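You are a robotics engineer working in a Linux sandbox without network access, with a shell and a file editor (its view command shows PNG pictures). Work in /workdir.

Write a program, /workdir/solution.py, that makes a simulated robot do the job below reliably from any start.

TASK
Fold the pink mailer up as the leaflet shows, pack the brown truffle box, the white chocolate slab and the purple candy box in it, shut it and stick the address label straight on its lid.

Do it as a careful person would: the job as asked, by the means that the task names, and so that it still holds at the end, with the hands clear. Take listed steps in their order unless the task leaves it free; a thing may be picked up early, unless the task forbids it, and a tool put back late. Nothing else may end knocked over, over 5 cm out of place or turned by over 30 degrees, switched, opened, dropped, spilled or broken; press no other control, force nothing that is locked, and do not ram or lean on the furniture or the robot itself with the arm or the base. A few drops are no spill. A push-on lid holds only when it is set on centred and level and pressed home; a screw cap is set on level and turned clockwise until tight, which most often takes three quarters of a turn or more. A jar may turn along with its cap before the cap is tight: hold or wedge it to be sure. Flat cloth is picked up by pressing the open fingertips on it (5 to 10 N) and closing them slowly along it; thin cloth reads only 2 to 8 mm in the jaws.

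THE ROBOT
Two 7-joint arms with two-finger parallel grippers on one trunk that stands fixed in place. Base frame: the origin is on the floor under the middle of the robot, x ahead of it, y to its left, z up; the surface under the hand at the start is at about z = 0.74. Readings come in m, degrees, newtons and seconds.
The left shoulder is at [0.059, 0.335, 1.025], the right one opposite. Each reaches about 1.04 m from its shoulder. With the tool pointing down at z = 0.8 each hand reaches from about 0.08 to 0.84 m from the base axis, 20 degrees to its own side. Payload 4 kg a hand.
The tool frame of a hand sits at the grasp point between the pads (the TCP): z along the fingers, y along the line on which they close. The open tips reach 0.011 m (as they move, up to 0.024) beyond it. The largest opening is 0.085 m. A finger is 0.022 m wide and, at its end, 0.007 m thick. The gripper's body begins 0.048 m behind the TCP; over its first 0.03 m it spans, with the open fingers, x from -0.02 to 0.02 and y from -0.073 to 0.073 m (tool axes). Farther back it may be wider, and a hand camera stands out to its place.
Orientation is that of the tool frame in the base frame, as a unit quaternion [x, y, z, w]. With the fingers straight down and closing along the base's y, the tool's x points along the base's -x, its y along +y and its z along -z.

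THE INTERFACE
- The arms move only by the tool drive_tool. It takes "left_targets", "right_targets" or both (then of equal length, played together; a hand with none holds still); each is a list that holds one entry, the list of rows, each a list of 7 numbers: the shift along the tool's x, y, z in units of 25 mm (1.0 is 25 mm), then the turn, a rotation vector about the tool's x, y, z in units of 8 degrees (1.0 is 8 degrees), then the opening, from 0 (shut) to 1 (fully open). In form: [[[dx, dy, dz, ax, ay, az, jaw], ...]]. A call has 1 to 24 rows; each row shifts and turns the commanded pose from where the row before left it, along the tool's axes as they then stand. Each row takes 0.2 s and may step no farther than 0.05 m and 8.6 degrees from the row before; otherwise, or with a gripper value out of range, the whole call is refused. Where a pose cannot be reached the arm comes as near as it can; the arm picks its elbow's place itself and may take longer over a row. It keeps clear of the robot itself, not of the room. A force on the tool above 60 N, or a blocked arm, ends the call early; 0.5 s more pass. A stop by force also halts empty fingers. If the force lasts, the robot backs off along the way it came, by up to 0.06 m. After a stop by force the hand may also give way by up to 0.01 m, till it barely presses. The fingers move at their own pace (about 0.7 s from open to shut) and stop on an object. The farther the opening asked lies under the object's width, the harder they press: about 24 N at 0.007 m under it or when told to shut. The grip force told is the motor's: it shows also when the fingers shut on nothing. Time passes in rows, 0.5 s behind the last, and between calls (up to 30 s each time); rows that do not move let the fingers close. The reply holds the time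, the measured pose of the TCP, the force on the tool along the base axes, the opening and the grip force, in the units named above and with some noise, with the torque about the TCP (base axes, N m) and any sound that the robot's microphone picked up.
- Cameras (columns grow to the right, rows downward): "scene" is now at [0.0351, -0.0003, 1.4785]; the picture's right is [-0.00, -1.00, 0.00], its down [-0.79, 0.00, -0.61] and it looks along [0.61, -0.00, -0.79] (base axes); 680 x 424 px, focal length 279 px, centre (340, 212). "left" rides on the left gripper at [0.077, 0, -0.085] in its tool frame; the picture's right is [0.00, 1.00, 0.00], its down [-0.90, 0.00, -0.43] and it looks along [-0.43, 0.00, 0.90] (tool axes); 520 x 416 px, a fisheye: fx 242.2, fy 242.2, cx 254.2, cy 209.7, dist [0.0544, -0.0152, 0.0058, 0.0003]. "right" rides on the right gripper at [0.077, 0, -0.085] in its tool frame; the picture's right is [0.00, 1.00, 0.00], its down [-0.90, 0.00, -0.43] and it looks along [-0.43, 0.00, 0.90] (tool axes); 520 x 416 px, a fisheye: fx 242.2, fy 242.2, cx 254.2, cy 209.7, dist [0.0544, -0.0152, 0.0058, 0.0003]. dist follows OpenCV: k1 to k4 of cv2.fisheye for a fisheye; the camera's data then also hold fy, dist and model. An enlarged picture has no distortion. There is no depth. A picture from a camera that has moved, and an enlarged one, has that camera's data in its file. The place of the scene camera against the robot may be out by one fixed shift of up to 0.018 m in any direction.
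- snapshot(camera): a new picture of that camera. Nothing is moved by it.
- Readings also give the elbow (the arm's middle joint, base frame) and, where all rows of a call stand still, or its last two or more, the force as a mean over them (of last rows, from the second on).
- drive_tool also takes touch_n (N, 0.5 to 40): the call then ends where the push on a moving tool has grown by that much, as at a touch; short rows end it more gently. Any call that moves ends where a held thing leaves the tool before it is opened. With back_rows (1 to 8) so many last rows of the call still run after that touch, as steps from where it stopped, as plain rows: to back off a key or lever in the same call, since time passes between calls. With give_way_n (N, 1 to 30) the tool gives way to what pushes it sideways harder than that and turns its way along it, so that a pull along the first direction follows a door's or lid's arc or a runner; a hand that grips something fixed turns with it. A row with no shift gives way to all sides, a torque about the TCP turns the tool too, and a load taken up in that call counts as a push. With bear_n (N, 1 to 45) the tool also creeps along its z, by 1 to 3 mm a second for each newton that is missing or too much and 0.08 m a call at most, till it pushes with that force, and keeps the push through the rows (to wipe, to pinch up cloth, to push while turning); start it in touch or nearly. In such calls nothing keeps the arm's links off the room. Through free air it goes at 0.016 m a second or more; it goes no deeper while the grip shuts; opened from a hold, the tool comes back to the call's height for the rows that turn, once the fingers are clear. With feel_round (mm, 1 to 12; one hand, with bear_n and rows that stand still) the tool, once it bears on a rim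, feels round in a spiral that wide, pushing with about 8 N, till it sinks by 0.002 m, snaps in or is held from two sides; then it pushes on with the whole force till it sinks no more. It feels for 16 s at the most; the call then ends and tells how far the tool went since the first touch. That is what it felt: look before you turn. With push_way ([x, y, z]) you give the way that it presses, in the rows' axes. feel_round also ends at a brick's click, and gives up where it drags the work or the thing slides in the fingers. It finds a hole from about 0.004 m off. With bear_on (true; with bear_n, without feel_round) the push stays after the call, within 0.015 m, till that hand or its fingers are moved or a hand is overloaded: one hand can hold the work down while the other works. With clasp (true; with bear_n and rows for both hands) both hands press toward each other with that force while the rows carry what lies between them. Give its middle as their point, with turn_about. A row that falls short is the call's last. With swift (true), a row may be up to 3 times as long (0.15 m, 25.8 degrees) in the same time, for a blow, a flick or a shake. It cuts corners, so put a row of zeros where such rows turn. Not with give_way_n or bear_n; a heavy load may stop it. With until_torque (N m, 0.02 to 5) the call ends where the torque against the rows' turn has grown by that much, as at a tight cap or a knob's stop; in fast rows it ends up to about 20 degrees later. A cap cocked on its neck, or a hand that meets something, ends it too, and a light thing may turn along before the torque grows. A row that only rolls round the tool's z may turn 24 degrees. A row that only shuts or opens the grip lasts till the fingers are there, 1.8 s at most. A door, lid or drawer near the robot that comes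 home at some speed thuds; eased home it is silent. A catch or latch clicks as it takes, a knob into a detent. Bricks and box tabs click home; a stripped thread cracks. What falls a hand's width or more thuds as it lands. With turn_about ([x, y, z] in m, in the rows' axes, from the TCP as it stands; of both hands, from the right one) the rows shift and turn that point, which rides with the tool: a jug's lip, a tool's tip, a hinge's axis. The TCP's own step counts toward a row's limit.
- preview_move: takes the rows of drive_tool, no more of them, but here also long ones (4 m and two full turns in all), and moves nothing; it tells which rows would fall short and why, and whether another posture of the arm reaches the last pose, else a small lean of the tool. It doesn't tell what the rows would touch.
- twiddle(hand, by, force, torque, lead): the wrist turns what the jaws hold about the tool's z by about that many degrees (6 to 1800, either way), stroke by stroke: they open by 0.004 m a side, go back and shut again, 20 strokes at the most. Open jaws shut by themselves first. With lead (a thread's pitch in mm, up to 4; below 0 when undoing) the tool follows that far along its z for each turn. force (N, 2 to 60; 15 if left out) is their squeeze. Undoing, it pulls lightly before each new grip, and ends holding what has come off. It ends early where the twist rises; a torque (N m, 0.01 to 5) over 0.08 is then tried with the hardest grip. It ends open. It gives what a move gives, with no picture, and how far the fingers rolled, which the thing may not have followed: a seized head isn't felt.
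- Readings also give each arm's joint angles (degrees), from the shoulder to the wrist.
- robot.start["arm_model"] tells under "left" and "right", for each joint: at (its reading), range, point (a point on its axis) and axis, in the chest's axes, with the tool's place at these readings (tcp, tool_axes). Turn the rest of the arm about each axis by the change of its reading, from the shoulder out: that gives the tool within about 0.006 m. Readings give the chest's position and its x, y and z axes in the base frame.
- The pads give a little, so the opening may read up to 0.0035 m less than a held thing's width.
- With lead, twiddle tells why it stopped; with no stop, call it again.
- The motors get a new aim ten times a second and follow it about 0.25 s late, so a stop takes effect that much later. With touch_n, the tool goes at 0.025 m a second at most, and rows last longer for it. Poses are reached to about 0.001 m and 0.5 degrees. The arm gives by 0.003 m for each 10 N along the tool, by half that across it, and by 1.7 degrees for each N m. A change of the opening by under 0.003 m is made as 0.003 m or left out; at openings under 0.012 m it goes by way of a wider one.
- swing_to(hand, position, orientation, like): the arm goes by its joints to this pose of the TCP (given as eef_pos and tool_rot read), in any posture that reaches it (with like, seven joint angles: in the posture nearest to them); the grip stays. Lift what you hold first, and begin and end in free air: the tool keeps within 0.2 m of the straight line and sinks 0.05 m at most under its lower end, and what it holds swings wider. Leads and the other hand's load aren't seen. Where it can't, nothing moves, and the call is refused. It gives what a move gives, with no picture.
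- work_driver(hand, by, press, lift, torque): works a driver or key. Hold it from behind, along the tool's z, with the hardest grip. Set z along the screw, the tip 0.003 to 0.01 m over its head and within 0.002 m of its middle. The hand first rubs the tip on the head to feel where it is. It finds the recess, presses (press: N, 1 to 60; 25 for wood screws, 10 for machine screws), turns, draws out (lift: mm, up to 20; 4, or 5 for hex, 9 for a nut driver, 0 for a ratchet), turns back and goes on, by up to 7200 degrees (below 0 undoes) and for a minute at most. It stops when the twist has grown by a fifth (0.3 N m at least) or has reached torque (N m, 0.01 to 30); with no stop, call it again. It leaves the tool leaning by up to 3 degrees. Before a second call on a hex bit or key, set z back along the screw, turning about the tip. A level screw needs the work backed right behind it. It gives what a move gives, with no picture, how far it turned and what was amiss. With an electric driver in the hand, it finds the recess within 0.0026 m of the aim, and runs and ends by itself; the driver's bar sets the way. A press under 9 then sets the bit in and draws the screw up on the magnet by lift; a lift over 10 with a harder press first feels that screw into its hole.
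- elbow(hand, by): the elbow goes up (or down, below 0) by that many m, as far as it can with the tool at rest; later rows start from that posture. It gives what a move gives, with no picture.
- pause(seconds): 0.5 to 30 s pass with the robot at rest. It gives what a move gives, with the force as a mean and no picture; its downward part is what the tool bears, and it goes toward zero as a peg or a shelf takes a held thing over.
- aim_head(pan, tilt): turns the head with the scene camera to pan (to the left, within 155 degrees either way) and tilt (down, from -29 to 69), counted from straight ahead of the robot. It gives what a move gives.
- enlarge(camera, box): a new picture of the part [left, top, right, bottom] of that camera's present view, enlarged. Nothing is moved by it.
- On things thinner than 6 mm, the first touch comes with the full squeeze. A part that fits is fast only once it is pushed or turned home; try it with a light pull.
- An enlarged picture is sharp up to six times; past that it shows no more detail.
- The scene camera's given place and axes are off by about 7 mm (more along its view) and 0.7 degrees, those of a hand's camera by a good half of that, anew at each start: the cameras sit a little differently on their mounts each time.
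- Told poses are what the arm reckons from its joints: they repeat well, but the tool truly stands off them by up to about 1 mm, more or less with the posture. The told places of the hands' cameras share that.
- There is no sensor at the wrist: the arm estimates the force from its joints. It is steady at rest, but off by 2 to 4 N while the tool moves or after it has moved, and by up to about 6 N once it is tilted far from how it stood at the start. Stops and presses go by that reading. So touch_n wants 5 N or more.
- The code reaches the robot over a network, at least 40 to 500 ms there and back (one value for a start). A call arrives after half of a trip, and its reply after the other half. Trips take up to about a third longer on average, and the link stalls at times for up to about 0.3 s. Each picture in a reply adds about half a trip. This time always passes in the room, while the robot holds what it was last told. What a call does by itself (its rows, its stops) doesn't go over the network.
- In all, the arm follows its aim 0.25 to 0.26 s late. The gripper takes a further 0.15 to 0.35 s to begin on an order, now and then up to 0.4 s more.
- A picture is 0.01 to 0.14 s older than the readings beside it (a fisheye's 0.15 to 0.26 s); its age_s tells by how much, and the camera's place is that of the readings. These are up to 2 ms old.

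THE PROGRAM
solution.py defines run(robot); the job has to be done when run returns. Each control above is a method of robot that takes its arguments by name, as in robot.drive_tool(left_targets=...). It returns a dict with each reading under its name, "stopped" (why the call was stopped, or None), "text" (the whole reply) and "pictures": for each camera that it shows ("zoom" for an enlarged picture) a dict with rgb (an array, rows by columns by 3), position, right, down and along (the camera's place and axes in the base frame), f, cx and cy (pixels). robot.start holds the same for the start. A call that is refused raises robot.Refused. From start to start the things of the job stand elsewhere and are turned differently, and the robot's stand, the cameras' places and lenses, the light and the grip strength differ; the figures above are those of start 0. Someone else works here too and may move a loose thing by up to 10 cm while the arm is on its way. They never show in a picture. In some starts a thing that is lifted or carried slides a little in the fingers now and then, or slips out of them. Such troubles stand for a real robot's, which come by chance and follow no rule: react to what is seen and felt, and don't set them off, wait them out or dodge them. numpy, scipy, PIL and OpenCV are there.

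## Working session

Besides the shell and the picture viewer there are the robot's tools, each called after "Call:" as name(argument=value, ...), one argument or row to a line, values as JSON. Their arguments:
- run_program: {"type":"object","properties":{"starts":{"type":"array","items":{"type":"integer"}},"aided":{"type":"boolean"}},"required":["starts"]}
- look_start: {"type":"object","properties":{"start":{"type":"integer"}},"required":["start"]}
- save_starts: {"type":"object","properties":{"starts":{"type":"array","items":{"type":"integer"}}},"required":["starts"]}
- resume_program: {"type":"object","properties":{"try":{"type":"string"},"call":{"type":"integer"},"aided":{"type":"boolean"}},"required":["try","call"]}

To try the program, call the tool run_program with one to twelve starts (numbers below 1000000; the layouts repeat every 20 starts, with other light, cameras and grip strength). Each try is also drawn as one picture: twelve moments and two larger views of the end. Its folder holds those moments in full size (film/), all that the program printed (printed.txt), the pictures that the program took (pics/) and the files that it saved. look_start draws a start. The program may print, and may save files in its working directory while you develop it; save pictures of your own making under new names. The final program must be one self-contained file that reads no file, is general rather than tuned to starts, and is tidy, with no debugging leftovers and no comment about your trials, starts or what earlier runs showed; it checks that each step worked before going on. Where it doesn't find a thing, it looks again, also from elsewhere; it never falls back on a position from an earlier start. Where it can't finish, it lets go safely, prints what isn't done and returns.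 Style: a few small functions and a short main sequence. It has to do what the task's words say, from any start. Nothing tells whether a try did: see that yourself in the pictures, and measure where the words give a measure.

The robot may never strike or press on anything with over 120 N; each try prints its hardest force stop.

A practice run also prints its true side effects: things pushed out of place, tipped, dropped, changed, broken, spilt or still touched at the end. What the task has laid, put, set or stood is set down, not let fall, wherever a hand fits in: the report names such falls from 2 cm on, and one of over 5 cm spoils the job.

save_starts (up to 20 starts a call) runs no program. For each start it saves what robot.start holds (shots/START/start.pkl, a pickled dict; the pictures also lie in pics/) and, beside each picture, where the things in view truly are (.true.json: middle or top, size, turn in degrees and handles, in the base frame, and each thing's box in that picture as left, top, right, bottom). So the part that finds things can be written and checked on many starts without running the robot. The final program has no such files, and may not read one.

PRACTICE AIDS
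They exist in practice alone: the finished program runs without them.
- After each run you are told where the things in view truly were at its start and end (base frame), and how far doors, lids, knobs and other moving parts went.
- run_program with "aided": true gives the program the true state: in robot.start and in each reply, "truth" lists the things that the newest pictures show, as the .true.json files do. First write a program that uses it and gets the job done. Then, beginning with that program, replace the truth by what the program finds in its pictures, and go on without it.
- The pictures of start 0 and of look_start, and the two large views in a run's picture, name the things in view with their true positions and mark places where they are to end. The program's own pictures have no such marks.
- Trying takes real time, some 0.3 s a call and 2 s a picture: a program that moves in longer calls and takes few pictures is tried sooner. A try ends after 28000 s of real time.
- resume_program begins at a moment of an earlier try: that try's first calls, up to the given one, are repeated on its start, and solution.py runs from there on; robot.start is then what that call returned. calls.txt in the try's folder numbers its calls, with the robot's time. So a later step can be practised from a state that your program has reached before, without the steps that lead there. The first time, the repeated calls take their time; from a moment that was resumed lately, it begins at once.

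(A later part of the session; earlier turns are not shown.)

```bash
cd /workdir && cat src/f_pack.py && python3 dev/odd.py 049
```

```text
ITEM_X = 0.004                        # the items lie side by side across the mailer, clear of where the flap goes in
CLEAR_OF_TUCKS = (-0.048, -0.08), (0.06, 0.063)
GRIPS = [(14, 0), (21, 0), (28, 0), (14, 0.012), (21, 0.012), (28, 0.012), (14, -0.012), (21, -0.012)]  # lean, shift along the item


def item_grip(item, grip, width, up=0.0):
    """The left hand astride an item, its fingertips just over what that lies on."""
    lean, along = grip
    return item.pose((along, 0, 0.0012 + 0.011 * np.sin(np.radians(lean)) + up), attitude(0, lean, 180), width, (0, 0, finger_reach(0.04)))


def beside(box, width=None):
    """Where the left hand passes between the items and the open mailer."""
    return box.pose((-0.01, 0.22, 0.15), attitude(0, 5, 180), width)


def look_in(arms, scene):
    """Takes the left hand up from where it is and over the open mailer, and looks in."""
    _, y, z = scene.box.local(arms.aim["left"][0])
    via = [arms.shifted("left", (0, 0, max(0, 0.14 - z))), *[beside(scene.box)] * int(y > 0.2)]
    scene.approach("left", MAILER, lambda box: {"left": box.pose((-0.02, 0, 0.16), attitude(0, 12, 180), OPEN)}, *via)
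    return scene.latest


def choose_grip(scene, name):
    """The way round and the grip in which an item is easy to take, clear of the raised lid and of the other items."""
    item, others = scene.places[name], np.vstack([scene.footprint(each) for each in ITEMS if each != name])

    def cost(choice):
        place, (lean, along) = choice
        pose = item_grip(*choice, 0)
        x, y, _ = scene.box.local(pose[0] + pose[1] @ (0.08, 0, -0.125))
        from_lid = np.hypot(max(abs(x - 0.07) - 0.02, 0), max(abs(y) - 0.135, 0))
        from_others = (abs(place.local(others)[:, :2] - (along - 0.003, 0)) - (0.015, 0.04)).max(axis=1).min()
        roll = split_attitude("left", pose[1])[1]
        return (10 * strain("left", wrist_at(raised(pose, 0.06)), 0.36, 0.66) + 10 * max(0, 0.07 - from_lid) + 40 * max(0, 0.004 - from_others)
                + 0.004 * lean + 5 * abs(along) + 0.0005 * abs(roll) + 0.03 * max(-5 - roll, roll - 230, 0))
    return min(((Frame(item.origin, item.yaw + flip), grip) for flip in (0, 180) for grip in GRIPS), key=cost)


def take_item(arms, scene, name):
    """Picks an item up across its width; gives the grip if it holds it."""
    width = ITEMS[name][1]
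    scene.places[name], grip = choose_grip(scene, name)
    arms.expect("")  #dev
    item = scene.approach("left", name, lambda item: {"left": item_grip(item, grip, OPEN, 0.12)}, beside(scene.box, OPEN))
    arms.ignore(name)  #dev
    arms.go("left", item_grip(item, grip, width + 0.013, 0.035))
    there = scene.spot(scene.view("left"), name) and scene.places[name].near(item, 0.008, 8)
    if there and arms.go("left", item_grip(item, grip, None, 0.025), item_grip(item, grip, None), touch_n=10):
        arms.go("left", *jaws(width - 0.008, 1.0))
        arms.log("took", ["left"])  #dev
        if arms.holds("left", width) and arms.go("left", *[item_grip(item, grip, None, up) for up in (0.005, 0.02, 0.12)], carrying=True):
            return grip
    arms.go("left", *jaws(width + 0.013, 0.4), item_grip(item, grip, None, 0.12))


def true_grip(arms, view, name, grip):
    """The grip on the held item as a view shows it: the item may have slid along in the fingers."""
    p, R, _ = item_grip(HOME, grip, 0)
    top = Frame((0, 0, 0), 0)
    top.R = arms.rot("left") @ R.T
    top.origin = arms.tip("left") + top.R @ ((0, 0, ITEMS[name][2]) - p)
    score, seen = match_print(view, PRINTS[name], top, (-2, 0, 2, 178, 180, 182), 75)
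    arms.out("  in hand %.2f" % score, top.local(seen.origin) * 1000)  #dev
    return grip[0], grip[1] - top.local(seen.origin)[0] * (score > 0.55)


def put_item(arms, scene, name, grip, y):
    """Sets the held item down on the mailer's floor; tells whether it was held all the way."""
    width, box = ITEMS[name][1], scene.box
    if not arms.go("left", beside(box), carrying=True):
        return False
    seen = scene.approach("left", MAILER, lambda box: {"left": beside(box)})
    box = box if seen.near(box, 0.007, 2) else seen       # the look from above was the sharper one
    scene.places[MAILER], grip = box, true_grip(arms, scene.latest, name, grip)
    spot = Frame(box.point(ITEM_X, y, CARD), box.yaw)
    way = [box.pose((-0.02, 0.1, 0.13), attitude(0, grip[0], 180)), *[item_grip(spot, grip, None, up) for up in (0.09, 0.05, 0.025)]]
    if not (arms.holds("left", width) and arms.go("left", *way, carrying=True)):
        return False
    arms.go("left", item_grip(spot, grip, None, -0.001), touch_n=8, carrying=True)
    arms.log("set", ["left"])  #dev
    held = arms.holds("left", width)
    arms.go("left", *jaws(width + 0.007), item_grip(spot, grip, None, 0.035))
    return held


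def push_item(arms, box, name, y):
    """Pushes an item from near the middle of the floor out to one side."""
    def finger(y, z):
        return box.pose((ITEM_X, y, z), attitude(0, 14, 180), 0)
    side = np.sign(y)
    arms.go("left", *stay(finger(-0.018 * side, 0.04), 0.6), finger(-0.018 * side, 0.009))
    arms.go("left", finger(y - side * (ITEMS[name][1] / 2 + 0.0098), 0.009), finger(0.01 * side, 0.012), finger(0, 0.04), step=0.012)


def drag_item(arms, box, item, y):
    """Drags an item over the mailer's floor, and straightens it, with a fingertip on its top."""
    start = box.local(item.origin)
    outmost = vec(start[0], max(start[1], y, key=abs), 0)
    grip = start + np.clip(outmost, (-0.025, -0.051, 0), (0.025, 0.051, 0)) - outmost
    twist, toward = np.clip(wrap(item.yaw - box.yaw, 180), -30, 30) / 2, -np.copysign(152, outmost[1])

    def finger(p, z, roll):
        return box.pose((*p[:2], z), attitude(roll, 20, toward), 0)
    arms.go("left", *stay(finger(grip / 2, 0.14, twist), 0.6), finger(grip, 0.06, twist), finger(grip, 0.035, twist))
    arms.go("left", finger(grip, 0.015, twist), touch_n=6)
    z, way = box.local(arms.aim["left"][0])[2] - 0.006, ((ITEM_X, y, 0) - start) * (1, 1, 0)
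    end = grip + way * (1 + 0.003 / max(0.003, np.linalg.norm(way)))
    arms.log("on item", ["left"])  #dev
    arms.go("left", finger(grip, z, twist), finger(end, z, -twist), finger(end, 0.04, -twist), step=0.012)


def pack_item(arms, scene, name, y):
    """Brings an item into the mailer, and to a place across its floor."""
    for attempt in range(5):
        grip = take_item(arms, scene, name)
        if grip and put_item(arms, scene, name, grip, 0.018 * np.sign(y)) and y:
            push_item(arms, scene.box, name, y)
        arms.placed(name, y)  #dev
        if not scene.spot(look_in(arms, scene), name):
            scene.seek("left", name)
        arms.items()  #dev
        if scene.in_box(scene.places[name].origin):
            break
    else:
        raise Failed(f"the {name} cannot be got into the mailer")
    for attempt in range(3):
        item = scene.places[name]
        if item.near(Frame(scene.box.point(ITEM_X, y, 0), scene.box.yaw), 0.009, 10):
            break
        drag_item(arms, scene.box, item, y)
        arms.placed(name, y)  #dev
        scene.spot(look_in(arms, scene), name)
        arms.items()  #dev


def in_the_way(scene, name):
    """Whether a packed item lies where a wing or the flap has to go."""
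    edges = scene.box.local(scene.footprint(name))[:, :2]
    return (edges < CLEAR_OF_TUCKS[0]).any() or (edges > CLEAR_OF_TUCKS[1]).any()


def pack(arms, scene):
    """Packs the items with room for the fingers between them, then closes them up clear of the lid's wings."""
    look_in(arms, scene)
    for name, y in ((TRUFFLES, -0.055), (SLAB, 0.057), (CANDY, 0.001)):
        pack_item(arms, scene, name, y)
    for attempt in range(8):
        if not all([scene.spot(scene.latest, name) and scene.in_box(scene.places[name].origin) for name in ITEMS]):
            look_in(arms, scene)
            continue
        astray = [(name, y) for name, y in ((SLAB, 0.036), (TRUFFLES, -0.053), (CANDY, -0.008)) if in_the_way(scene, name)]
        if not astray:
            return
        name, y = astray[0]
        drag_item(arms, scene.box, scene.places[name], y)
        arms.placed(name, y)  #dev
        look_in(arms, scene)
        arms.items()  #dev
    raise Failed("the items are not all seen in the mailer, clear of its lid")
== 049_start4 touch -0.5 onx3 
  see 24l chocolate 0.838 0.7s err 8.5,-34.7,13.0 was 20.1,-85.2,17.0
  see 33l candy 0.688 0.8s err -1.8,4.9,-18.0 was -159.7,-360.4,-44.0
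  see 34l candy 0.698 0.8s err -3.1,5.1,-17.0 was -2.8,4.9,-18.0
  see 35l candy 0.739 0.8s err -2.2,3.8,-15.0 was -2.1,3.1,-17.0
  see 36l candy 0.739 0.7s err -2.7,4.2,-14.0 was -2.2,3.8,-15.0
  see 36l chocolate 0.447 0.7s MISSED was -2.9,-4.4,0.0
  see 36l candy 0.739 0.7s err -2.7,4.2,-14.0 was -2.7,4.2,-14.0
  see 37l chocolate 0.445 0.7s MISSED was -2.9,-4.4,0.0
  see 37l candy 0.739 0.7s err -2.5,4.0,-14.0 was -2.7,4.2,-14.0
  see 38l chocolate 0.446 0.7s MISSED was -2.9,-4.4,0.0
  see 38l candy 0.741 0.8s err -2.5,3.9,-14.0 was -2.5,4.0,-14.0
  see 39l chocolate 0.449 0.8s MISSED was -2.9,-4.4,0.0
  see 39l candy 0.740 0.8s err -2.5,3.9,-14.0 was -2.5,3.9,-14.0
  see 40l chocolate 0.448 0.8s MISSED was -2.9,-4.4,0.0
  see 40l candy 0.739 0.8s err -2.5,3.9,-14.0 was -2.5,3.9,-14.0
  see 41l chocolate 0.451 0.8s MISSED was -2.9,-4.4,0.0
  see 41l candy 0.740 0.8s err -2.5,3.9,-14.0 was -2.5,3.9,-14.0
  see 42l chocolate 0.449 0.8s MISSED was -2.9,-4.4,0.0
  see 42l candy 0.739 0.8s err -2.5,3.9,-14.0 was -2.5,3.9,-14.0
  see 43l chocolate 0.446 0.8s MISSED was -2.9,-4.4,0.0
  see 43l candy 0.740 0.8s err -2.5,3.9,-14.0 was -2.5,3.9,-14.0
== 049_start6 touch -0.3  
NOTE t176 stopped in row 14 (left hand): the held thing left the tool
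  see 24l chocolate 0.958 0.6s err 17.6,-26.4,-2.0 was 34.8,-51.8,-1.0
  see 25l chocolate 0.174 0.7s MISSED was 30.4,-46.4,-4.0
  see 34l candy 0.315 0.8s MISSED was 112.5,-359.1,62.0
  see 35l candy 0.240 0.9s MISSED was 112.5,-359.1,62.0
  see 36l candy 0.245 0.8s MISSED was 112.5,-359.1,62.0
  see 37l candy 0.219 0.9s MISSED was 112.5,-359.1,62.0
  see 38l candy 0.180 0.9s MISSED was 112.5,-359.1,62.0
== 049_start7 touch -0.5  
NOTE t97 left hand out of reach, approached as far as the arm can: row 12 (row 12: the arm would meet the other arm; short by 0.019 m and 2.0 degrees) [55.0, 38.0, 15.0, 66.0, -4.0, 82.0, -4
  see 30l candy 0.405 0.8s MISSED was 26.4,-266.1,-27.0
  see 31l candy 0.210 0.8s MISSED was 26.4,-266.1,-27.0
  see 32l candy 0.210 0.8s MISSED was 26.4,-266.1,-27.0
  see 33l candy 0.216 0.8s MISSED was 26.4,-266.1,-27.0
  see 34l candy 0.220 0.8s MISSED was 26.4,-266.1,-27.0
== 049_start8 touch -0.7  
  see 30l candy 0.484 0.9s MISSED was -138.0,-313.4,-45.0
  see 31l candy 0.148 0.9s MISSED was -138.0,-313.4,-45.0
  see 32l candy 0.202 0.9s MISSED was -138.0,-313.4,-45.0
  see 33l candy 0.162 0.9s MISSED was -138.0,-313.4,-45.0
  see 34l candy 0.117 0.9s MISSED was -138.0,-313.4,-45.0
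== 049_start10 touch -0.3  
  see 30l candy 0.254 0.9s MISSED was 131.9,-303.7,66.0
  see 31l candy 0.176 0.9s MISSED was 131.9,-303.7,66.0
  see 32l candy 0.168 0.9s MISSED was 131.9,-303.7,66.0
  see 33l candy 0.216 0.9s MISSED was 131.9,-303.7,66.0
  see 34l candy 0.189 0.8s MISSED was 131.9,-303.7,66.0
== 049_start12 touch -0.1 tookx4 onx6 
NOTE t359 stopped in row 5 (left hand): the held thing left the tool
  see 29l candy 0.168 0.8s MISSED was 2.7,1.0,0.0
  see 34l candy 0.795 0.9s err -8.4,-3.6,1.0 was -161.3,-314.7,-67.0
  see 35l candy 0.829 0.9s err -4.9,2.3,-10.0 was -7.4,-27.0,4.0
  see 36l candy 0.830 0.9s err -4.3,1.4,-9.0 was -3.9,2.4,-10.0
  see 37l candy 0.840 0.9s err -4.9,2.1,-9.0 was -4.3,1.4,-9.0
  see 37l candy 0.840 0.8s err -4.9,2.1,-9.0 was -4.9,2.1,-9.0
== 049_start13 touch -0.3 palmx3 tookx4 
NOTE t190 heard: click, click | stopped in row 12 (left hand): the held thing left the tool
NOTE t320 heard: thud | stopped in row 9 (left hand): the held thing left the tool
  see 25l chocolate 0.281 0.8s MISSED was 66.8,24.2,45.0
  see 34l candy 0.425 0.9s MISSED was 75.7,307.5,68.0
  see 35l candy 0.163 0.9s MISSED was 75.7,307.5,68.0
  see 36l candy 0.134 0.8s MISSED was 75.7,307.5,68.0
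  see 37l candy 0.167 0.8s MISSED was 75.7,307.5,68.0
  see 38l candy 0.152 0.8s MISSED was 75.7,307.5,68.0
== 049_start15 touch 0.0 onx7 
  see 21l mailer 0.89 0.2s err -0.5,3.4,0.0 was 0.1,1.3,0.1 lid=0
  see 29l mailer 0.96 0.2s err -0.8,3.3,-0.0 was -0.1,1.1,0.0 lid=0
== 049_start16 touch 0.0 onx9 
  see 10l mailer 0.54 0.2s err -0.1,1.4,-0.7 was 1.0,4.5,0.4 front=57 back=95 lid=0
NOTE t177 stopped in row 14 (left hand): the held thing left the tool
== 049_start18 touch -0.2 tookx5 
NOTE t177 stopped in row 14 (left hand): the held thing left the tool
NOTE t278 stopped in row 5 (left hand): the held thing left the tool
  see 21l truffle 0.399 0.8s MISSED was -24.7,2.2,-2.0
NOTE t358 stopped in row 12 (left hand): the held thing left the tool
  see 37l candy 0.431 0.8s MISSED was 23.6,193.1,35.0
  see 38l candy 0.222 0.9s MISSED was 23.6,193.1,35.0
  see 39l candy 0.209 0.9s MISSED was 23.6,193.1,35.0
  see 40l candy 0.208 0.9s MISSED was 23.6,193.1,35.0
  see 41l candy 0.234 0.9s MISSED was 23.6,193.1,35.0
```

```bash
cd /workdir; ls; wc -l src/*.py solution.py
```

```text
dev
lg.sh
mk.sh
old
pics
runs
shots
solution.py
src
start0
   221 src/a_motion.py
    56 src/b_shape.py
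   170 src/c_see.py
   165 src/d_scene.py
   394 src/e_fold.py
   163 src/f_pack.py
   130 src/g_shut.py
    78 src/h_label.py
    24 src/i_main.py
  1519 solution.py
  2920 total
```

```bash
cd /workdir && cat lg.sh; grep -n "" runs/049_start8/log.txt | sed -n '/took/,$p' | cut -c1-260 | head -60
```

```text
#!/bin/bash
cut -c1-220 runs/$1*/log.txt | sed 's/ [LR][BF]E=\(89\|90\)//g; s/ [LR]OW=\(89\|90\)//g; s/ [LR]\(IW\|WT\)=[0-9]*//g; s/ bw~[0-9]*//'
68:took     t305 | d-0,3,2 y0 LBE=90 LFE=90 LIW=90 LOW=90 LWT=89
69:  see 21l mailer 0.98 0.1s err 0.8,0.2,-0.5 was 0.4,-2.7,-0.1 lid=1
70:  in hand 0.84 [-1.2 -0.6  0. ]
71:set      t317 l 5,-17,5 F-0,4,5 w39.9 | d-0,3,2 y0 BW=89 FW=89 LIW=90 RBE=90 RFE=90 RIW=87 ROW=90 RWT=92
72:  see 22l mailer 0.89 0.2s err 0.9,-3.0,-0.1 was 0.4,-2.7,-0.1 lid=1
73:  see 22l truffle 0.818 0.9s err -2.5,0.4,-3.0 was 13.3,-432.6,-82.0
74:items [('truffle', 3, -58, 12, -1, 0), ('chocolate', 68, 301, 8, 86, 0), ('candy', 174, 334, 9, -51, 0)]
75:  see 23l chocolate 0.974 0.9s err 0.4,0.8,0.0 was -0.1,1.2,0.0
76:  see 24l chocolate 0.961 0.6s err -0.1,0.8,1.0 was 0.4,0.8,0.0
77:took     t339 | d-1,3,2 y0 BW=89 LBE=90 LFE=90 LIW=90 LOW=90 LWT=89
78:  see 25l mailer 0.98 0.2s err 1.1,0.1,-0.7 was 0.9,-3.0,-0.1 lid=1
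79:  in hand 0.88 [-1.2 -0.  -0. ]
80:NOTE t351 stopped in row 1 (left hand): the force on the tool changed by as much as was asked; the commanded pose now lies on the row's line, as far along as the tool got
81:set      t351 l 17,18,6 F-1,1,1 w39.3 | d-1,3,2 y0 BW=89 FW=89 LBE=90 LFE=90 LIW=90 LOW=90 LWT=89 RIW=87
82:  see 26l mailer 0.89 0.2s err 0.6,-2.3,-0.2 was 0.9,-3.0,-0.1 lid=1
83:  see 26l chocolate 0.944 0.9s err 1.8,-0.9,0.0 was 48.3,248.8,-90.0
84:items [('truffle', 3, -58, 12, -1, 0), ('chocolate', 6, 55, 11, -3, 0), ('candy', 174, 334, 9, -51, 0)]
85:  see 27l candy 0.876 0.9s err 0.7,0.5,1.0 was 0.9,0.9,1.0
86:  see 28l candy 0.871 0.7s err 0.9,0.9,1.0 was 0.7,0.5,1.0
87:took     t372 | d-1,2,2 y0 BW=89 LBE=90 LFE=90 LIW=90 LOW=90 LWT=89
88:  see 29l mailer 0.97 0.2s err 0.9,0.5,-0.6 was 0.6,-2.3,-0.2 lid=1
89:  in hand 0.75 [-1.8 -0.  -0. ]
90:NOTE t385 stopped in row 1 (left hand): the force on the tool changed by as much as was asked; the commanded pose now lies on the row's line, as far along as the tool got
91:set      t385 l 6,19,23 F-2,0,2 w42.0 | d-1,2,2 y0 BW=89 FW=89 LBE=90 LFE=90 LIW=90 LOW=90 LWT=89 RIW=87
92:  see 30l mailer 0.89 0.2s err 0.3,-1.8,-0.2 was 0.6,-2.3,-0.2 lid=1
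93:  see 30l candy 0.484 0.9s MISSED was -138.0,-313.4,-45.0
94:  see 31l candy 0.148 0.9s MISSED was -138.0,-313.4,-45.0
95:  see 32l candy 0.202 0.9s MISSED was -138.0,-313.4,-45.0
96:  see 33l candy 0.162 0.9s MISSED was -138.0,-313.4,-45.0
97:  see 34l candy 0.117 0.9s MISSED was -138.0,-313.4,-45.0
```

```bash
cd /workdir && cat src/a_motion.py src/d_scene.py
```

```text
import re

import cv2
import numpy as np
from scipy.optimize import least_squares
from scipy.spatial.transform import Rotation

HANDS = ("left", "right")
DOWN = np.diag([-1.0, 1.0, -1.0])
TIP = 0.024                                   # shut fingertips beyond the TCP
OPEN = 0.085
SIDE = {"left": 1, "right": -1}
POSTURE = [-10, 25, -40, 85, 15, 80, 55]      # elbow up and out, wrist far from its stops
LOWEST_ROLL = {"left": -40.0, "right": -320.0}  # each wrist rolls through one turn from here


class Failed(Exception):
    """A step did not work and cannot be mended."""


def vec(*a):
    return np.array(a, float)


def unit(deg):
    return vec(np.cos(np.radians(deg)), np.sin(np.radians(deg)), 0)


def polar(radius, deg):
    return radius * unit(deg)[:2]


def turn(axis, deg):
    return Rotation.from_rotvec(np.radians(deg) * np.asarray(axis, float)).as_matrix()


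def rz(deg):
    return turn((0, 0, 1), deg)


def wrap(deg, period=360):
    return (deg + period / 2) % period - period / 2


def other(hand):
    return HANDS[hand == "left"]


def attitude(roll, lean=0.0, toward=0.0):
    """Tool pointing down, rolled about the vertical, its wrist then leant toward an azimuth."""
    return turn(unit(toward + 90), lean) @ rz(roll) @ DOWN


def split_attitude(hand, R):
    """The lean (rotation vector) and the roll of an attitude, in degrees."""
    axis = np.cross((0, 0, 1), -R[:, 2])
    lean = axis / (np.linalg.norm(axis) + 1e-12) * np.degrees(np.arccos(np.clip(-R[2, 2], -1, 1)))
    flat = turn(lean, -1) @ R @ DOWN
    low = LOWEST_ROLL[hand]
    return lean, (np.degrees(np.arctan2(flat[1, 0], flat[0, 0])) - low) % 360 + low


def finger_reach(width):
    """How far the fingertips reach beyond the TCP at an opening."""
    return float(np.interp(width, [0, .02, .034, .05, .065, .075, .085],
                           [.024, .0238, .023, .0208, .0176, .0147, .011]))


def shoulder(hand):
    return vec(0.059, 0.335 * SIDE[hand], 1.025)


def strain(hand, wrist, near=0.29, far=0.69):
    """How far a wrist is from the span of distances to its shoulder in which the arm moves freely."""
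    reach = np.linalg.norm(wrist - shoulder(hand))
    return max(near - reach, 0, reach - far)


def wrist_at(pose):
    return pose[0] - 0.334 * pose[1][:, 2]


def viewing(hand, point, roll, distance):
    """An easy pose from which a hand's camera sees a point at a distance, clear of the open fingers."""
    x, y, _ = shoulder(hand) - point
    attitudes = [attitude(roll, lean, np.degrees(np.arctan2(y, x))) for lean in sorted(range(-20, 41, 4), key=abs)]
    poses = [(point - R @ (distance * vec(-0.225, 0, 0.974) + (0.077, 0, -0.109)), R, None) for R in attitudes]
    return min(poses, key=lambda pose: strain(hand, wrist_at(pose), 0.47, 0.68))


def parked(hand):
    return vec(0.52, 0.40 * SIDE[hand], 0.97), attitude(135 * SIDE[hand]), None


def raised(pose, by):
    return (pose[0] + (0, 0, by), *pose[1:])


def stay(pose, seconds):
    return [pose] * round(seconds / 0.2)


def jaws(width, seconds=0.8):
    """Rows in which only the fingers move."""
    return stay((None, None, width), seconds)


class Frame:
    """A level frame on the board; it turns poses given in it into base-frame poses."""

    def __init__(self, origin, yaw):
        self.origin, self.yaw, self.R = np.array(origin, float), yaw, rz(yaw)

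    def point(self, *p):
        return self.origin + self.R @ vec(*p)

    def local(self, p):
        return (np.asarray(p) - self.origin) @ self.R

    def near(self, place, distance, angle):
        """Whether another place, seen from above, is within a distance and (either way round) an angle of this one."""
        return np.linalg.norm(self.local(place.origin)[:2]) < distance and abs(wrap(place.yaw - self.yaw, 180)) < angle

    def pose(self, p, R, width=None, spot=(0, 0, TIP)):
        """The pose that puts a spot of the tool (its shut tip, by default) at p."""
        R = self.R @ R
        return self.point(*p) + R @ (vec(0, 0, TIP) - spot), R, width


class Arms:
    """Moves the hands through poses (tip point, attitude, opening) and keeps the readings."""

    def __init__(self, robot):
        self.robot, self.read, self.aim, self.clicks = robot, {}, {}, 0
        self.note(robot.pause(seconds=0.5))
        for hand in HANDS:
            self.aim[hand] = (self.tip(hand), self.rot(hand), min(OPEN, self.width(hand)))

    def note(self, reply):
        self.read.update(reply)
        self.clicks += reply["text"].count("click")
        return reply

    def rot(self, hand):
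        return Rotation.from_quat(self.read[hand + "_tool_rot"]).as_matrix()

    def tip(self, hand):
        return self.read[hand + "_eef_pos"] + TIP * self.rot(hand)[:, 2]

    def width(self, hand):
        return self.read[hand + "_gripper_width"]

    def steps(self, hand, way, step, swing):
        out, (p, R, width) = [], self.aim[hand]
        for goal in way:
            p1, R1, width = (new if new is not None else old for new, old in zip(goal, (p, R, width)))
            (lean, roll), (lean1, roll1) = split_attitude(hand, R), split_attitude(hand, R1)
            angle = np.hypot(np.linalg.norm(lean1 - lean), roll1 - roll)
            n = int(np.ceil(max(np.linalg.norm(p1 - p) / step, angle / swing, 1) - 1e-6))
            for t in np.arange(1, n + 1) / n:
                out.append((p + t * (p1 - p),
                            turn(lean + t * (lean1 - lean), 1) @ rz(roll + t * (roll1 - roll)) @ DOWN, width))
            p, R = p1, R1
        return out

    def rows(self, hand, steps):
        out = []
        for p1, R1, width in steps:
            p, R, _ = self.aim[hand]
            shift = R.T @ (p1 - TIP * R1[:, 2] - p + TIP * R[:, 2]) / 0.025
            spin = Rotation.from_matrix(R.T @ R1).as_rotvec(degrees=True) / 8
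            out.append([float(x) for x in (*shift, *spin, width / OPEN)])
            self.aim[hand] = (p1, R1, width)
        return out

    def move(self, ways, step=0.04, carrying=False, **options):
        """Plays a list of poses for each hand named; tells whether they all ran to their end."""
        swing = 20 if options.get("swift") else 7.5
        plans = {hand: self.steps(hand, way, step, swing) for hand, way in ways.items()}
        count = max(map(len, plans.values()))
        plans = {hand: plan + plan[-1:] * (count - len(plan)) for hand, plan in plans.items()}
        for first in range(0, count, 24):
            targets = {hand + "_targets": [self.rows(hand, plan[first:first + 24])] for hand, plan in plans.items()}
            reply = self.note(self.robot.drive_tool(**targets, **options))
            halted = [h for h in HANDS if reply["stopped"] or h + " hand out of reach" in reply["text"]]
            for hand in halted:
                self.aim[hand] = (self.tip(hand), self.rot(hand), self.aim[hand][2])
            if "left the tool" in (reply["stopped"] or "") and not carrying:
                row = first + int(re.search(r"row (\d+)", reply["stopped"]).group(1)) - 1
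                return self.move({hand: plan[row:] for hand, plan in plans.items()}, step, **options)
            if halted:
                return False
        return True

    def go(self, hand, *way, **options):
        return self.move({hand: way}, **options)

    def fly(self, ways):
        """Quick moves through free air."""
        return self.move({hand: [*way, way[-1]] for hand, way in ways.items()}, step=0.1, swift=True)

    def park(self, hand):
        """Swings a hand aside, its arm into the posture from which all later poses can be reached."""
        p, R, _ = parked(hand)
        try:
            self.note(self.robot.swing_to(hand=hand, position=(p - TIP * R[:, 2]).tolist(),
                                          orientation=Rotation.from_matrix(R).as_quat().tolist(), like=POSTURE))
            self.aim[hand] = (self.tip(hand), self.rot(hand), self.aim[hand][2])
        except self.robot.Refused:
            self.fly({hand: [parked(hand)]})

    def holds(self, hand, thickness):
        """Whether a hand's fingers have stopped on something this thick."""
        return -max(0.0015, 0.1 * thickness) < self.width(hand) - thickness < 0.003

    def shifted(self, hand, by, width=None):
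        return self.aim[hand][0] + by, None, width

    def backed(self, hand, by, width=None):
        """The present pose, drawn back along the fingers."""
        return self.shifted(hand, -by * self.aim[hand][1][:, 2], width)


MAILER, LABEL = "pink mailer", "address label"
TRUFFLES, SLAB, CANDY = "brown truffle box", "white chocolate slab", "purple candy box"
ITEMS = {TRUFFLES: (0.09, 0.04, 0.019), SLAB: (0.085, 0.04, 0.016), CANDY: (0.06, 0.042, 0.019)}
FEEDER_TOP = 0.0755

# What is printed on the things' tops: the half size (mm) and colour of the ground, then rectangles and their colours.
PAPER = (205, 190, 178)
PRINTS = {TRUFFLES: ((42, 17), (100, 64, 50), ((22, -20, 33, 20), (230, 180, 75)), ((-16, 5, -5, 14), (215, 165, 72)),
                     ((-37, -12, 16, -4), (155, 112, 60))),
          SLAB: ((26, 18), (228, 208, 155), ((-14, -22, 14, 22), (85, 165, 145)), ((-8, 0, 8, 8), (235, 238, 230)),
                 ((-4, -6, 4, 2), (235, 238, 230))),
          CANDY: ((27, 18), (172, 122, 202), ((14, -21, 22, 21), (230, 220, 215)), ((-12, 5, -2, 14), (225, 212, 214)),
                  ((-25, -12, 10, -4), (200, 170, 208))),
          LABEL: ((24, 34), PAPER, ((-23.5, -33.5, 23.5, 33.5), (185, 95, 90)), ((-21.5, -31.5, 21.5, 31.5), PAPER),
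                  ((-7, -26, 0, -11), (180, 55, 55)), ((-11, -22, -5, -15), (180, 55, 55)), ((12, -26, 17, 28), (195, 140, 130)))}

# Where a hand looks from when it misses a thing: ahead of that thing's last place, out to its own side, and its roll.
VANTAGES = [(0, 0.14, 20), (0, 0.16, 170), (-0.1, 0.22, 90), (0.1, 0.26, 130)]


class Scene:
    """What the hands' cameras have shown: the board, the places of the things and the angles of the mailer's creases."""

    def __init__(self, arms):
        self.arms, self.mounts = arms, {hand: np.zeros(6) for hand in HANDS}
        self.board, self.places = Frame((0.53, -0.03, 0.74 + BOARD[2]), 0), {}
        self.folds, self.angles, self.latest = {}, {}, None

    @property
    def box(self):
        return self.places[MAILER]

    @property
    def top(self):
        return self.board.origin[2]

    def view(self, hand):
        self.latest = View(self.arms.note(self.arms.robot.snapshot(camera=hand))["pictures"][hand], self.mounts[hand])
        return self.latest

    def aloft(self, pose):
        """A pose lifted clear of the raised lid."""
        return raised(pose, max(0, self.top + 0.26 - pose[0][2]))

    def in_box(self, point):
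        return MAILER in self.places and (abs(self.box.local(point))[:2] < (HALF_X, HALF_Y)).all()

    def off_board(self, point):
        return (abs(self.board.local(point))[:2] - vec(*BOARD[:2]) / 2).max()

    def spot_mailer(self, view):
        def guesses():
            yield from [self.box] if MAILER in self.places else []
            yield from search_mailer(view, self.board, self.folds)[:3]
        for guess in guesses():
            box, angles, share = fit_mailer([view], Frame((*guess.origin[:2], self.top), guess.yaw), self.folds)
            self.share = share  #dev
            if share > 0.5:
                self.angles = angles
                return box

    def spot_print(self, view, name):
        height = ITEMS[name][2] if name in ITEMS else FEEDER_TOP
        z = self.top + height
        mm = 1000 * (view.eye[2] - z)
        plane = Frame(view.ground((view.pic["cx"], view.pic["cy"]), z), 0)
        _, place = match_print(view, PRINTS[name], plane, range(0, 360, 12), 1.2 * mm, mm / 140)
        z += CARD if self.in_box(place.origin) else -BOARD[2] * (self.off_board(place.origin) > 0.015)
        score, place = match_print(view, PRINTS[name], Frame(view.ground(view.pixels(place.origin), z), place.yaw))
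        self.share = score  #dev
        if score > 0.55:
            return Frame(place.origin - (0, 0, height * (name in ITEMS)), place.yaw)

    def spot(self, view, name):
        """Notes where a view shows a thing; tells whether it does."""
        place = self.spot_mailer(view) if name == MAILER else self.spot_print(view, name)
        if place:
            last = self.places[name].yaw if name in self.places else 90 * (name == MAILER)
            self.places[name] = Frame(place.origin, last + wrap(place.yaw - last, 180 if name in ITEMS else 360))
        return place is not None

    def seek(self, hand, name):
        """Looks for a thing from high up and from several sides."""
        side, (x, y, z) = SIDE[hand], self.places.get(name, self.board).origin
        for ahead, out, roll in VANTAGES:
            target = vec(np.clip(x + ahead, 0.4, 0.7), np.clip(side * y + out, 0, 0.5) * side, z)
            self.arms.fly({hand: [self.aloft(self.arms.aim[hand]), viewing(hand, target, roll * side, 0.36)]})
            if self.spot(self.view(hand), name):
                return self.places[name]
        raise Failed(f"the {name} is not to be seen")

    def approach(self, hand, name, hover, *via):
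        """Flies the hands to their poses over a thing, which one of them then finds; follows it if it has moved."""
        poses = hover(self.places[name])
        self.arms.fly({each: [*via * (each == hand), pose] for each, pose in poses.items()})
        seen = self.spot(self.view(hand), name)
        if not seen:
            self.seek(hand, name)
        new = hover(self.places[name])
        if not seen or np.linalg.norm(new[hand][0] - poses[hand][0]) > 0.03:
            self.arms.fly({each: [self.aloft(self.arms.aim[each]), self.aloft(pose), pose] for each, pose in new.items()})
            self.spot(self.view(hand), name)
        return self.places[name]

    def feel_top(self):
        """Touches the mailer's floor, which tells the height of the board."""
        def finger(z):
            return self.box.point(0, 0, z), attitude(20), 0
        self.arms.fly({"left": [finger(0.1), finger(0.025)]})
        if self.arms.go("left", finger(-0.02), touch_n=7):
            raise Failed("the board is not to be felt")
        self.arms.out("touch", (self.arms.tip("left")[2] - CARD - 0.748) * 1000, self.arms.read["left_contact_force"])  #dev
        self.board = Frame((*self.board.origin[:2], self.arms.tip("left")[2] - CARD), 0)
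        self.arms.fly({"left": [finger(0.15)]})

    def two_views(self, hand):
        """Two views of the flat mailer from opposite sides, and from different heights."""
        side = SIDE[hand]
        self.arms.fly({other(hand): [parked(other(hand))], hand: [viewing(hand, self.board.origin, 180 * side, 0.38)]})
        wide = self.view(hand)
        self.board = find_board([wide], self.top)
        if not self.spot(wide, MAILER):
            self.seek(hand, MAILER)
        self.arms.fly({hand: [viewing(hand, self.box.point(0.06, 0, 0), 20 * side, 0.28)]})
        return [wide, self.view(hand)]

    def calibrate(self, hand, views):
        """Finds how a hand's camera sits on its mount; tells whether the views agree."""
        box, _, share = fit_mailer(views, Frame((*self.box.origin[:2], self.top), self.box.yaw), {}, self.mounts[hand])
        self.arms.out("mount", hand, self.mounts[hand] * (1000, 1000, 1000, 1, 1, 1), share)  #dev
        if share > 0.7:
            self.places[MAILER] = box
        else:
            self.mounts[hand][:] = 0
        return share > 0.7

    def survey(self):
        views = {}
        for hand in HANDS:
            self.arms.park(hand)
            views[hand] = self.view(hand)
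        for hand in HANDS:
            pair = self.two_views(hand)
            if hand == "left":
                self.feel_top()
            if not (self.calibrate(hand, pair) or self.calibrate(hand, pair := self.two_views(hand))):
                raise Failed("the mailer does not show clearly")
            views[hand].remount(self.mounts[hand])
            for name in ITEMS if hand == "left" else [LABEL]:
                if not any(self.spot(view, name) for view in (views[hand], *pair)):
                    self.seek(hand, name)
        self.arms.fly({"right": [parked("right")]})

    def footprint(self, name):
        """Points along the edges of an item."""
        x, y, _ = vec(*ITEMS[name]) / 2
        return self.places[name].origin + mirrored((-x, y), (x, y)) @ self.places[name].R.T

    def obstacles(self):
        """Points on the things that stand about: the leaflet behind the board, the feeder and the items."""
        points = [self.board.point(BOARD[0] / 2 + 0.03, y, 0) for y in np.arange(-0.3, 0.3, 0.03)]
        points += [self.places[LABEL].point(*p) for p in mirrored((-0.005, 0.063), (0.121, 0.063))[::3]]
        return np.vstack([points, *[self.footprint(name)[::2] for name in ITEMS]])
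```

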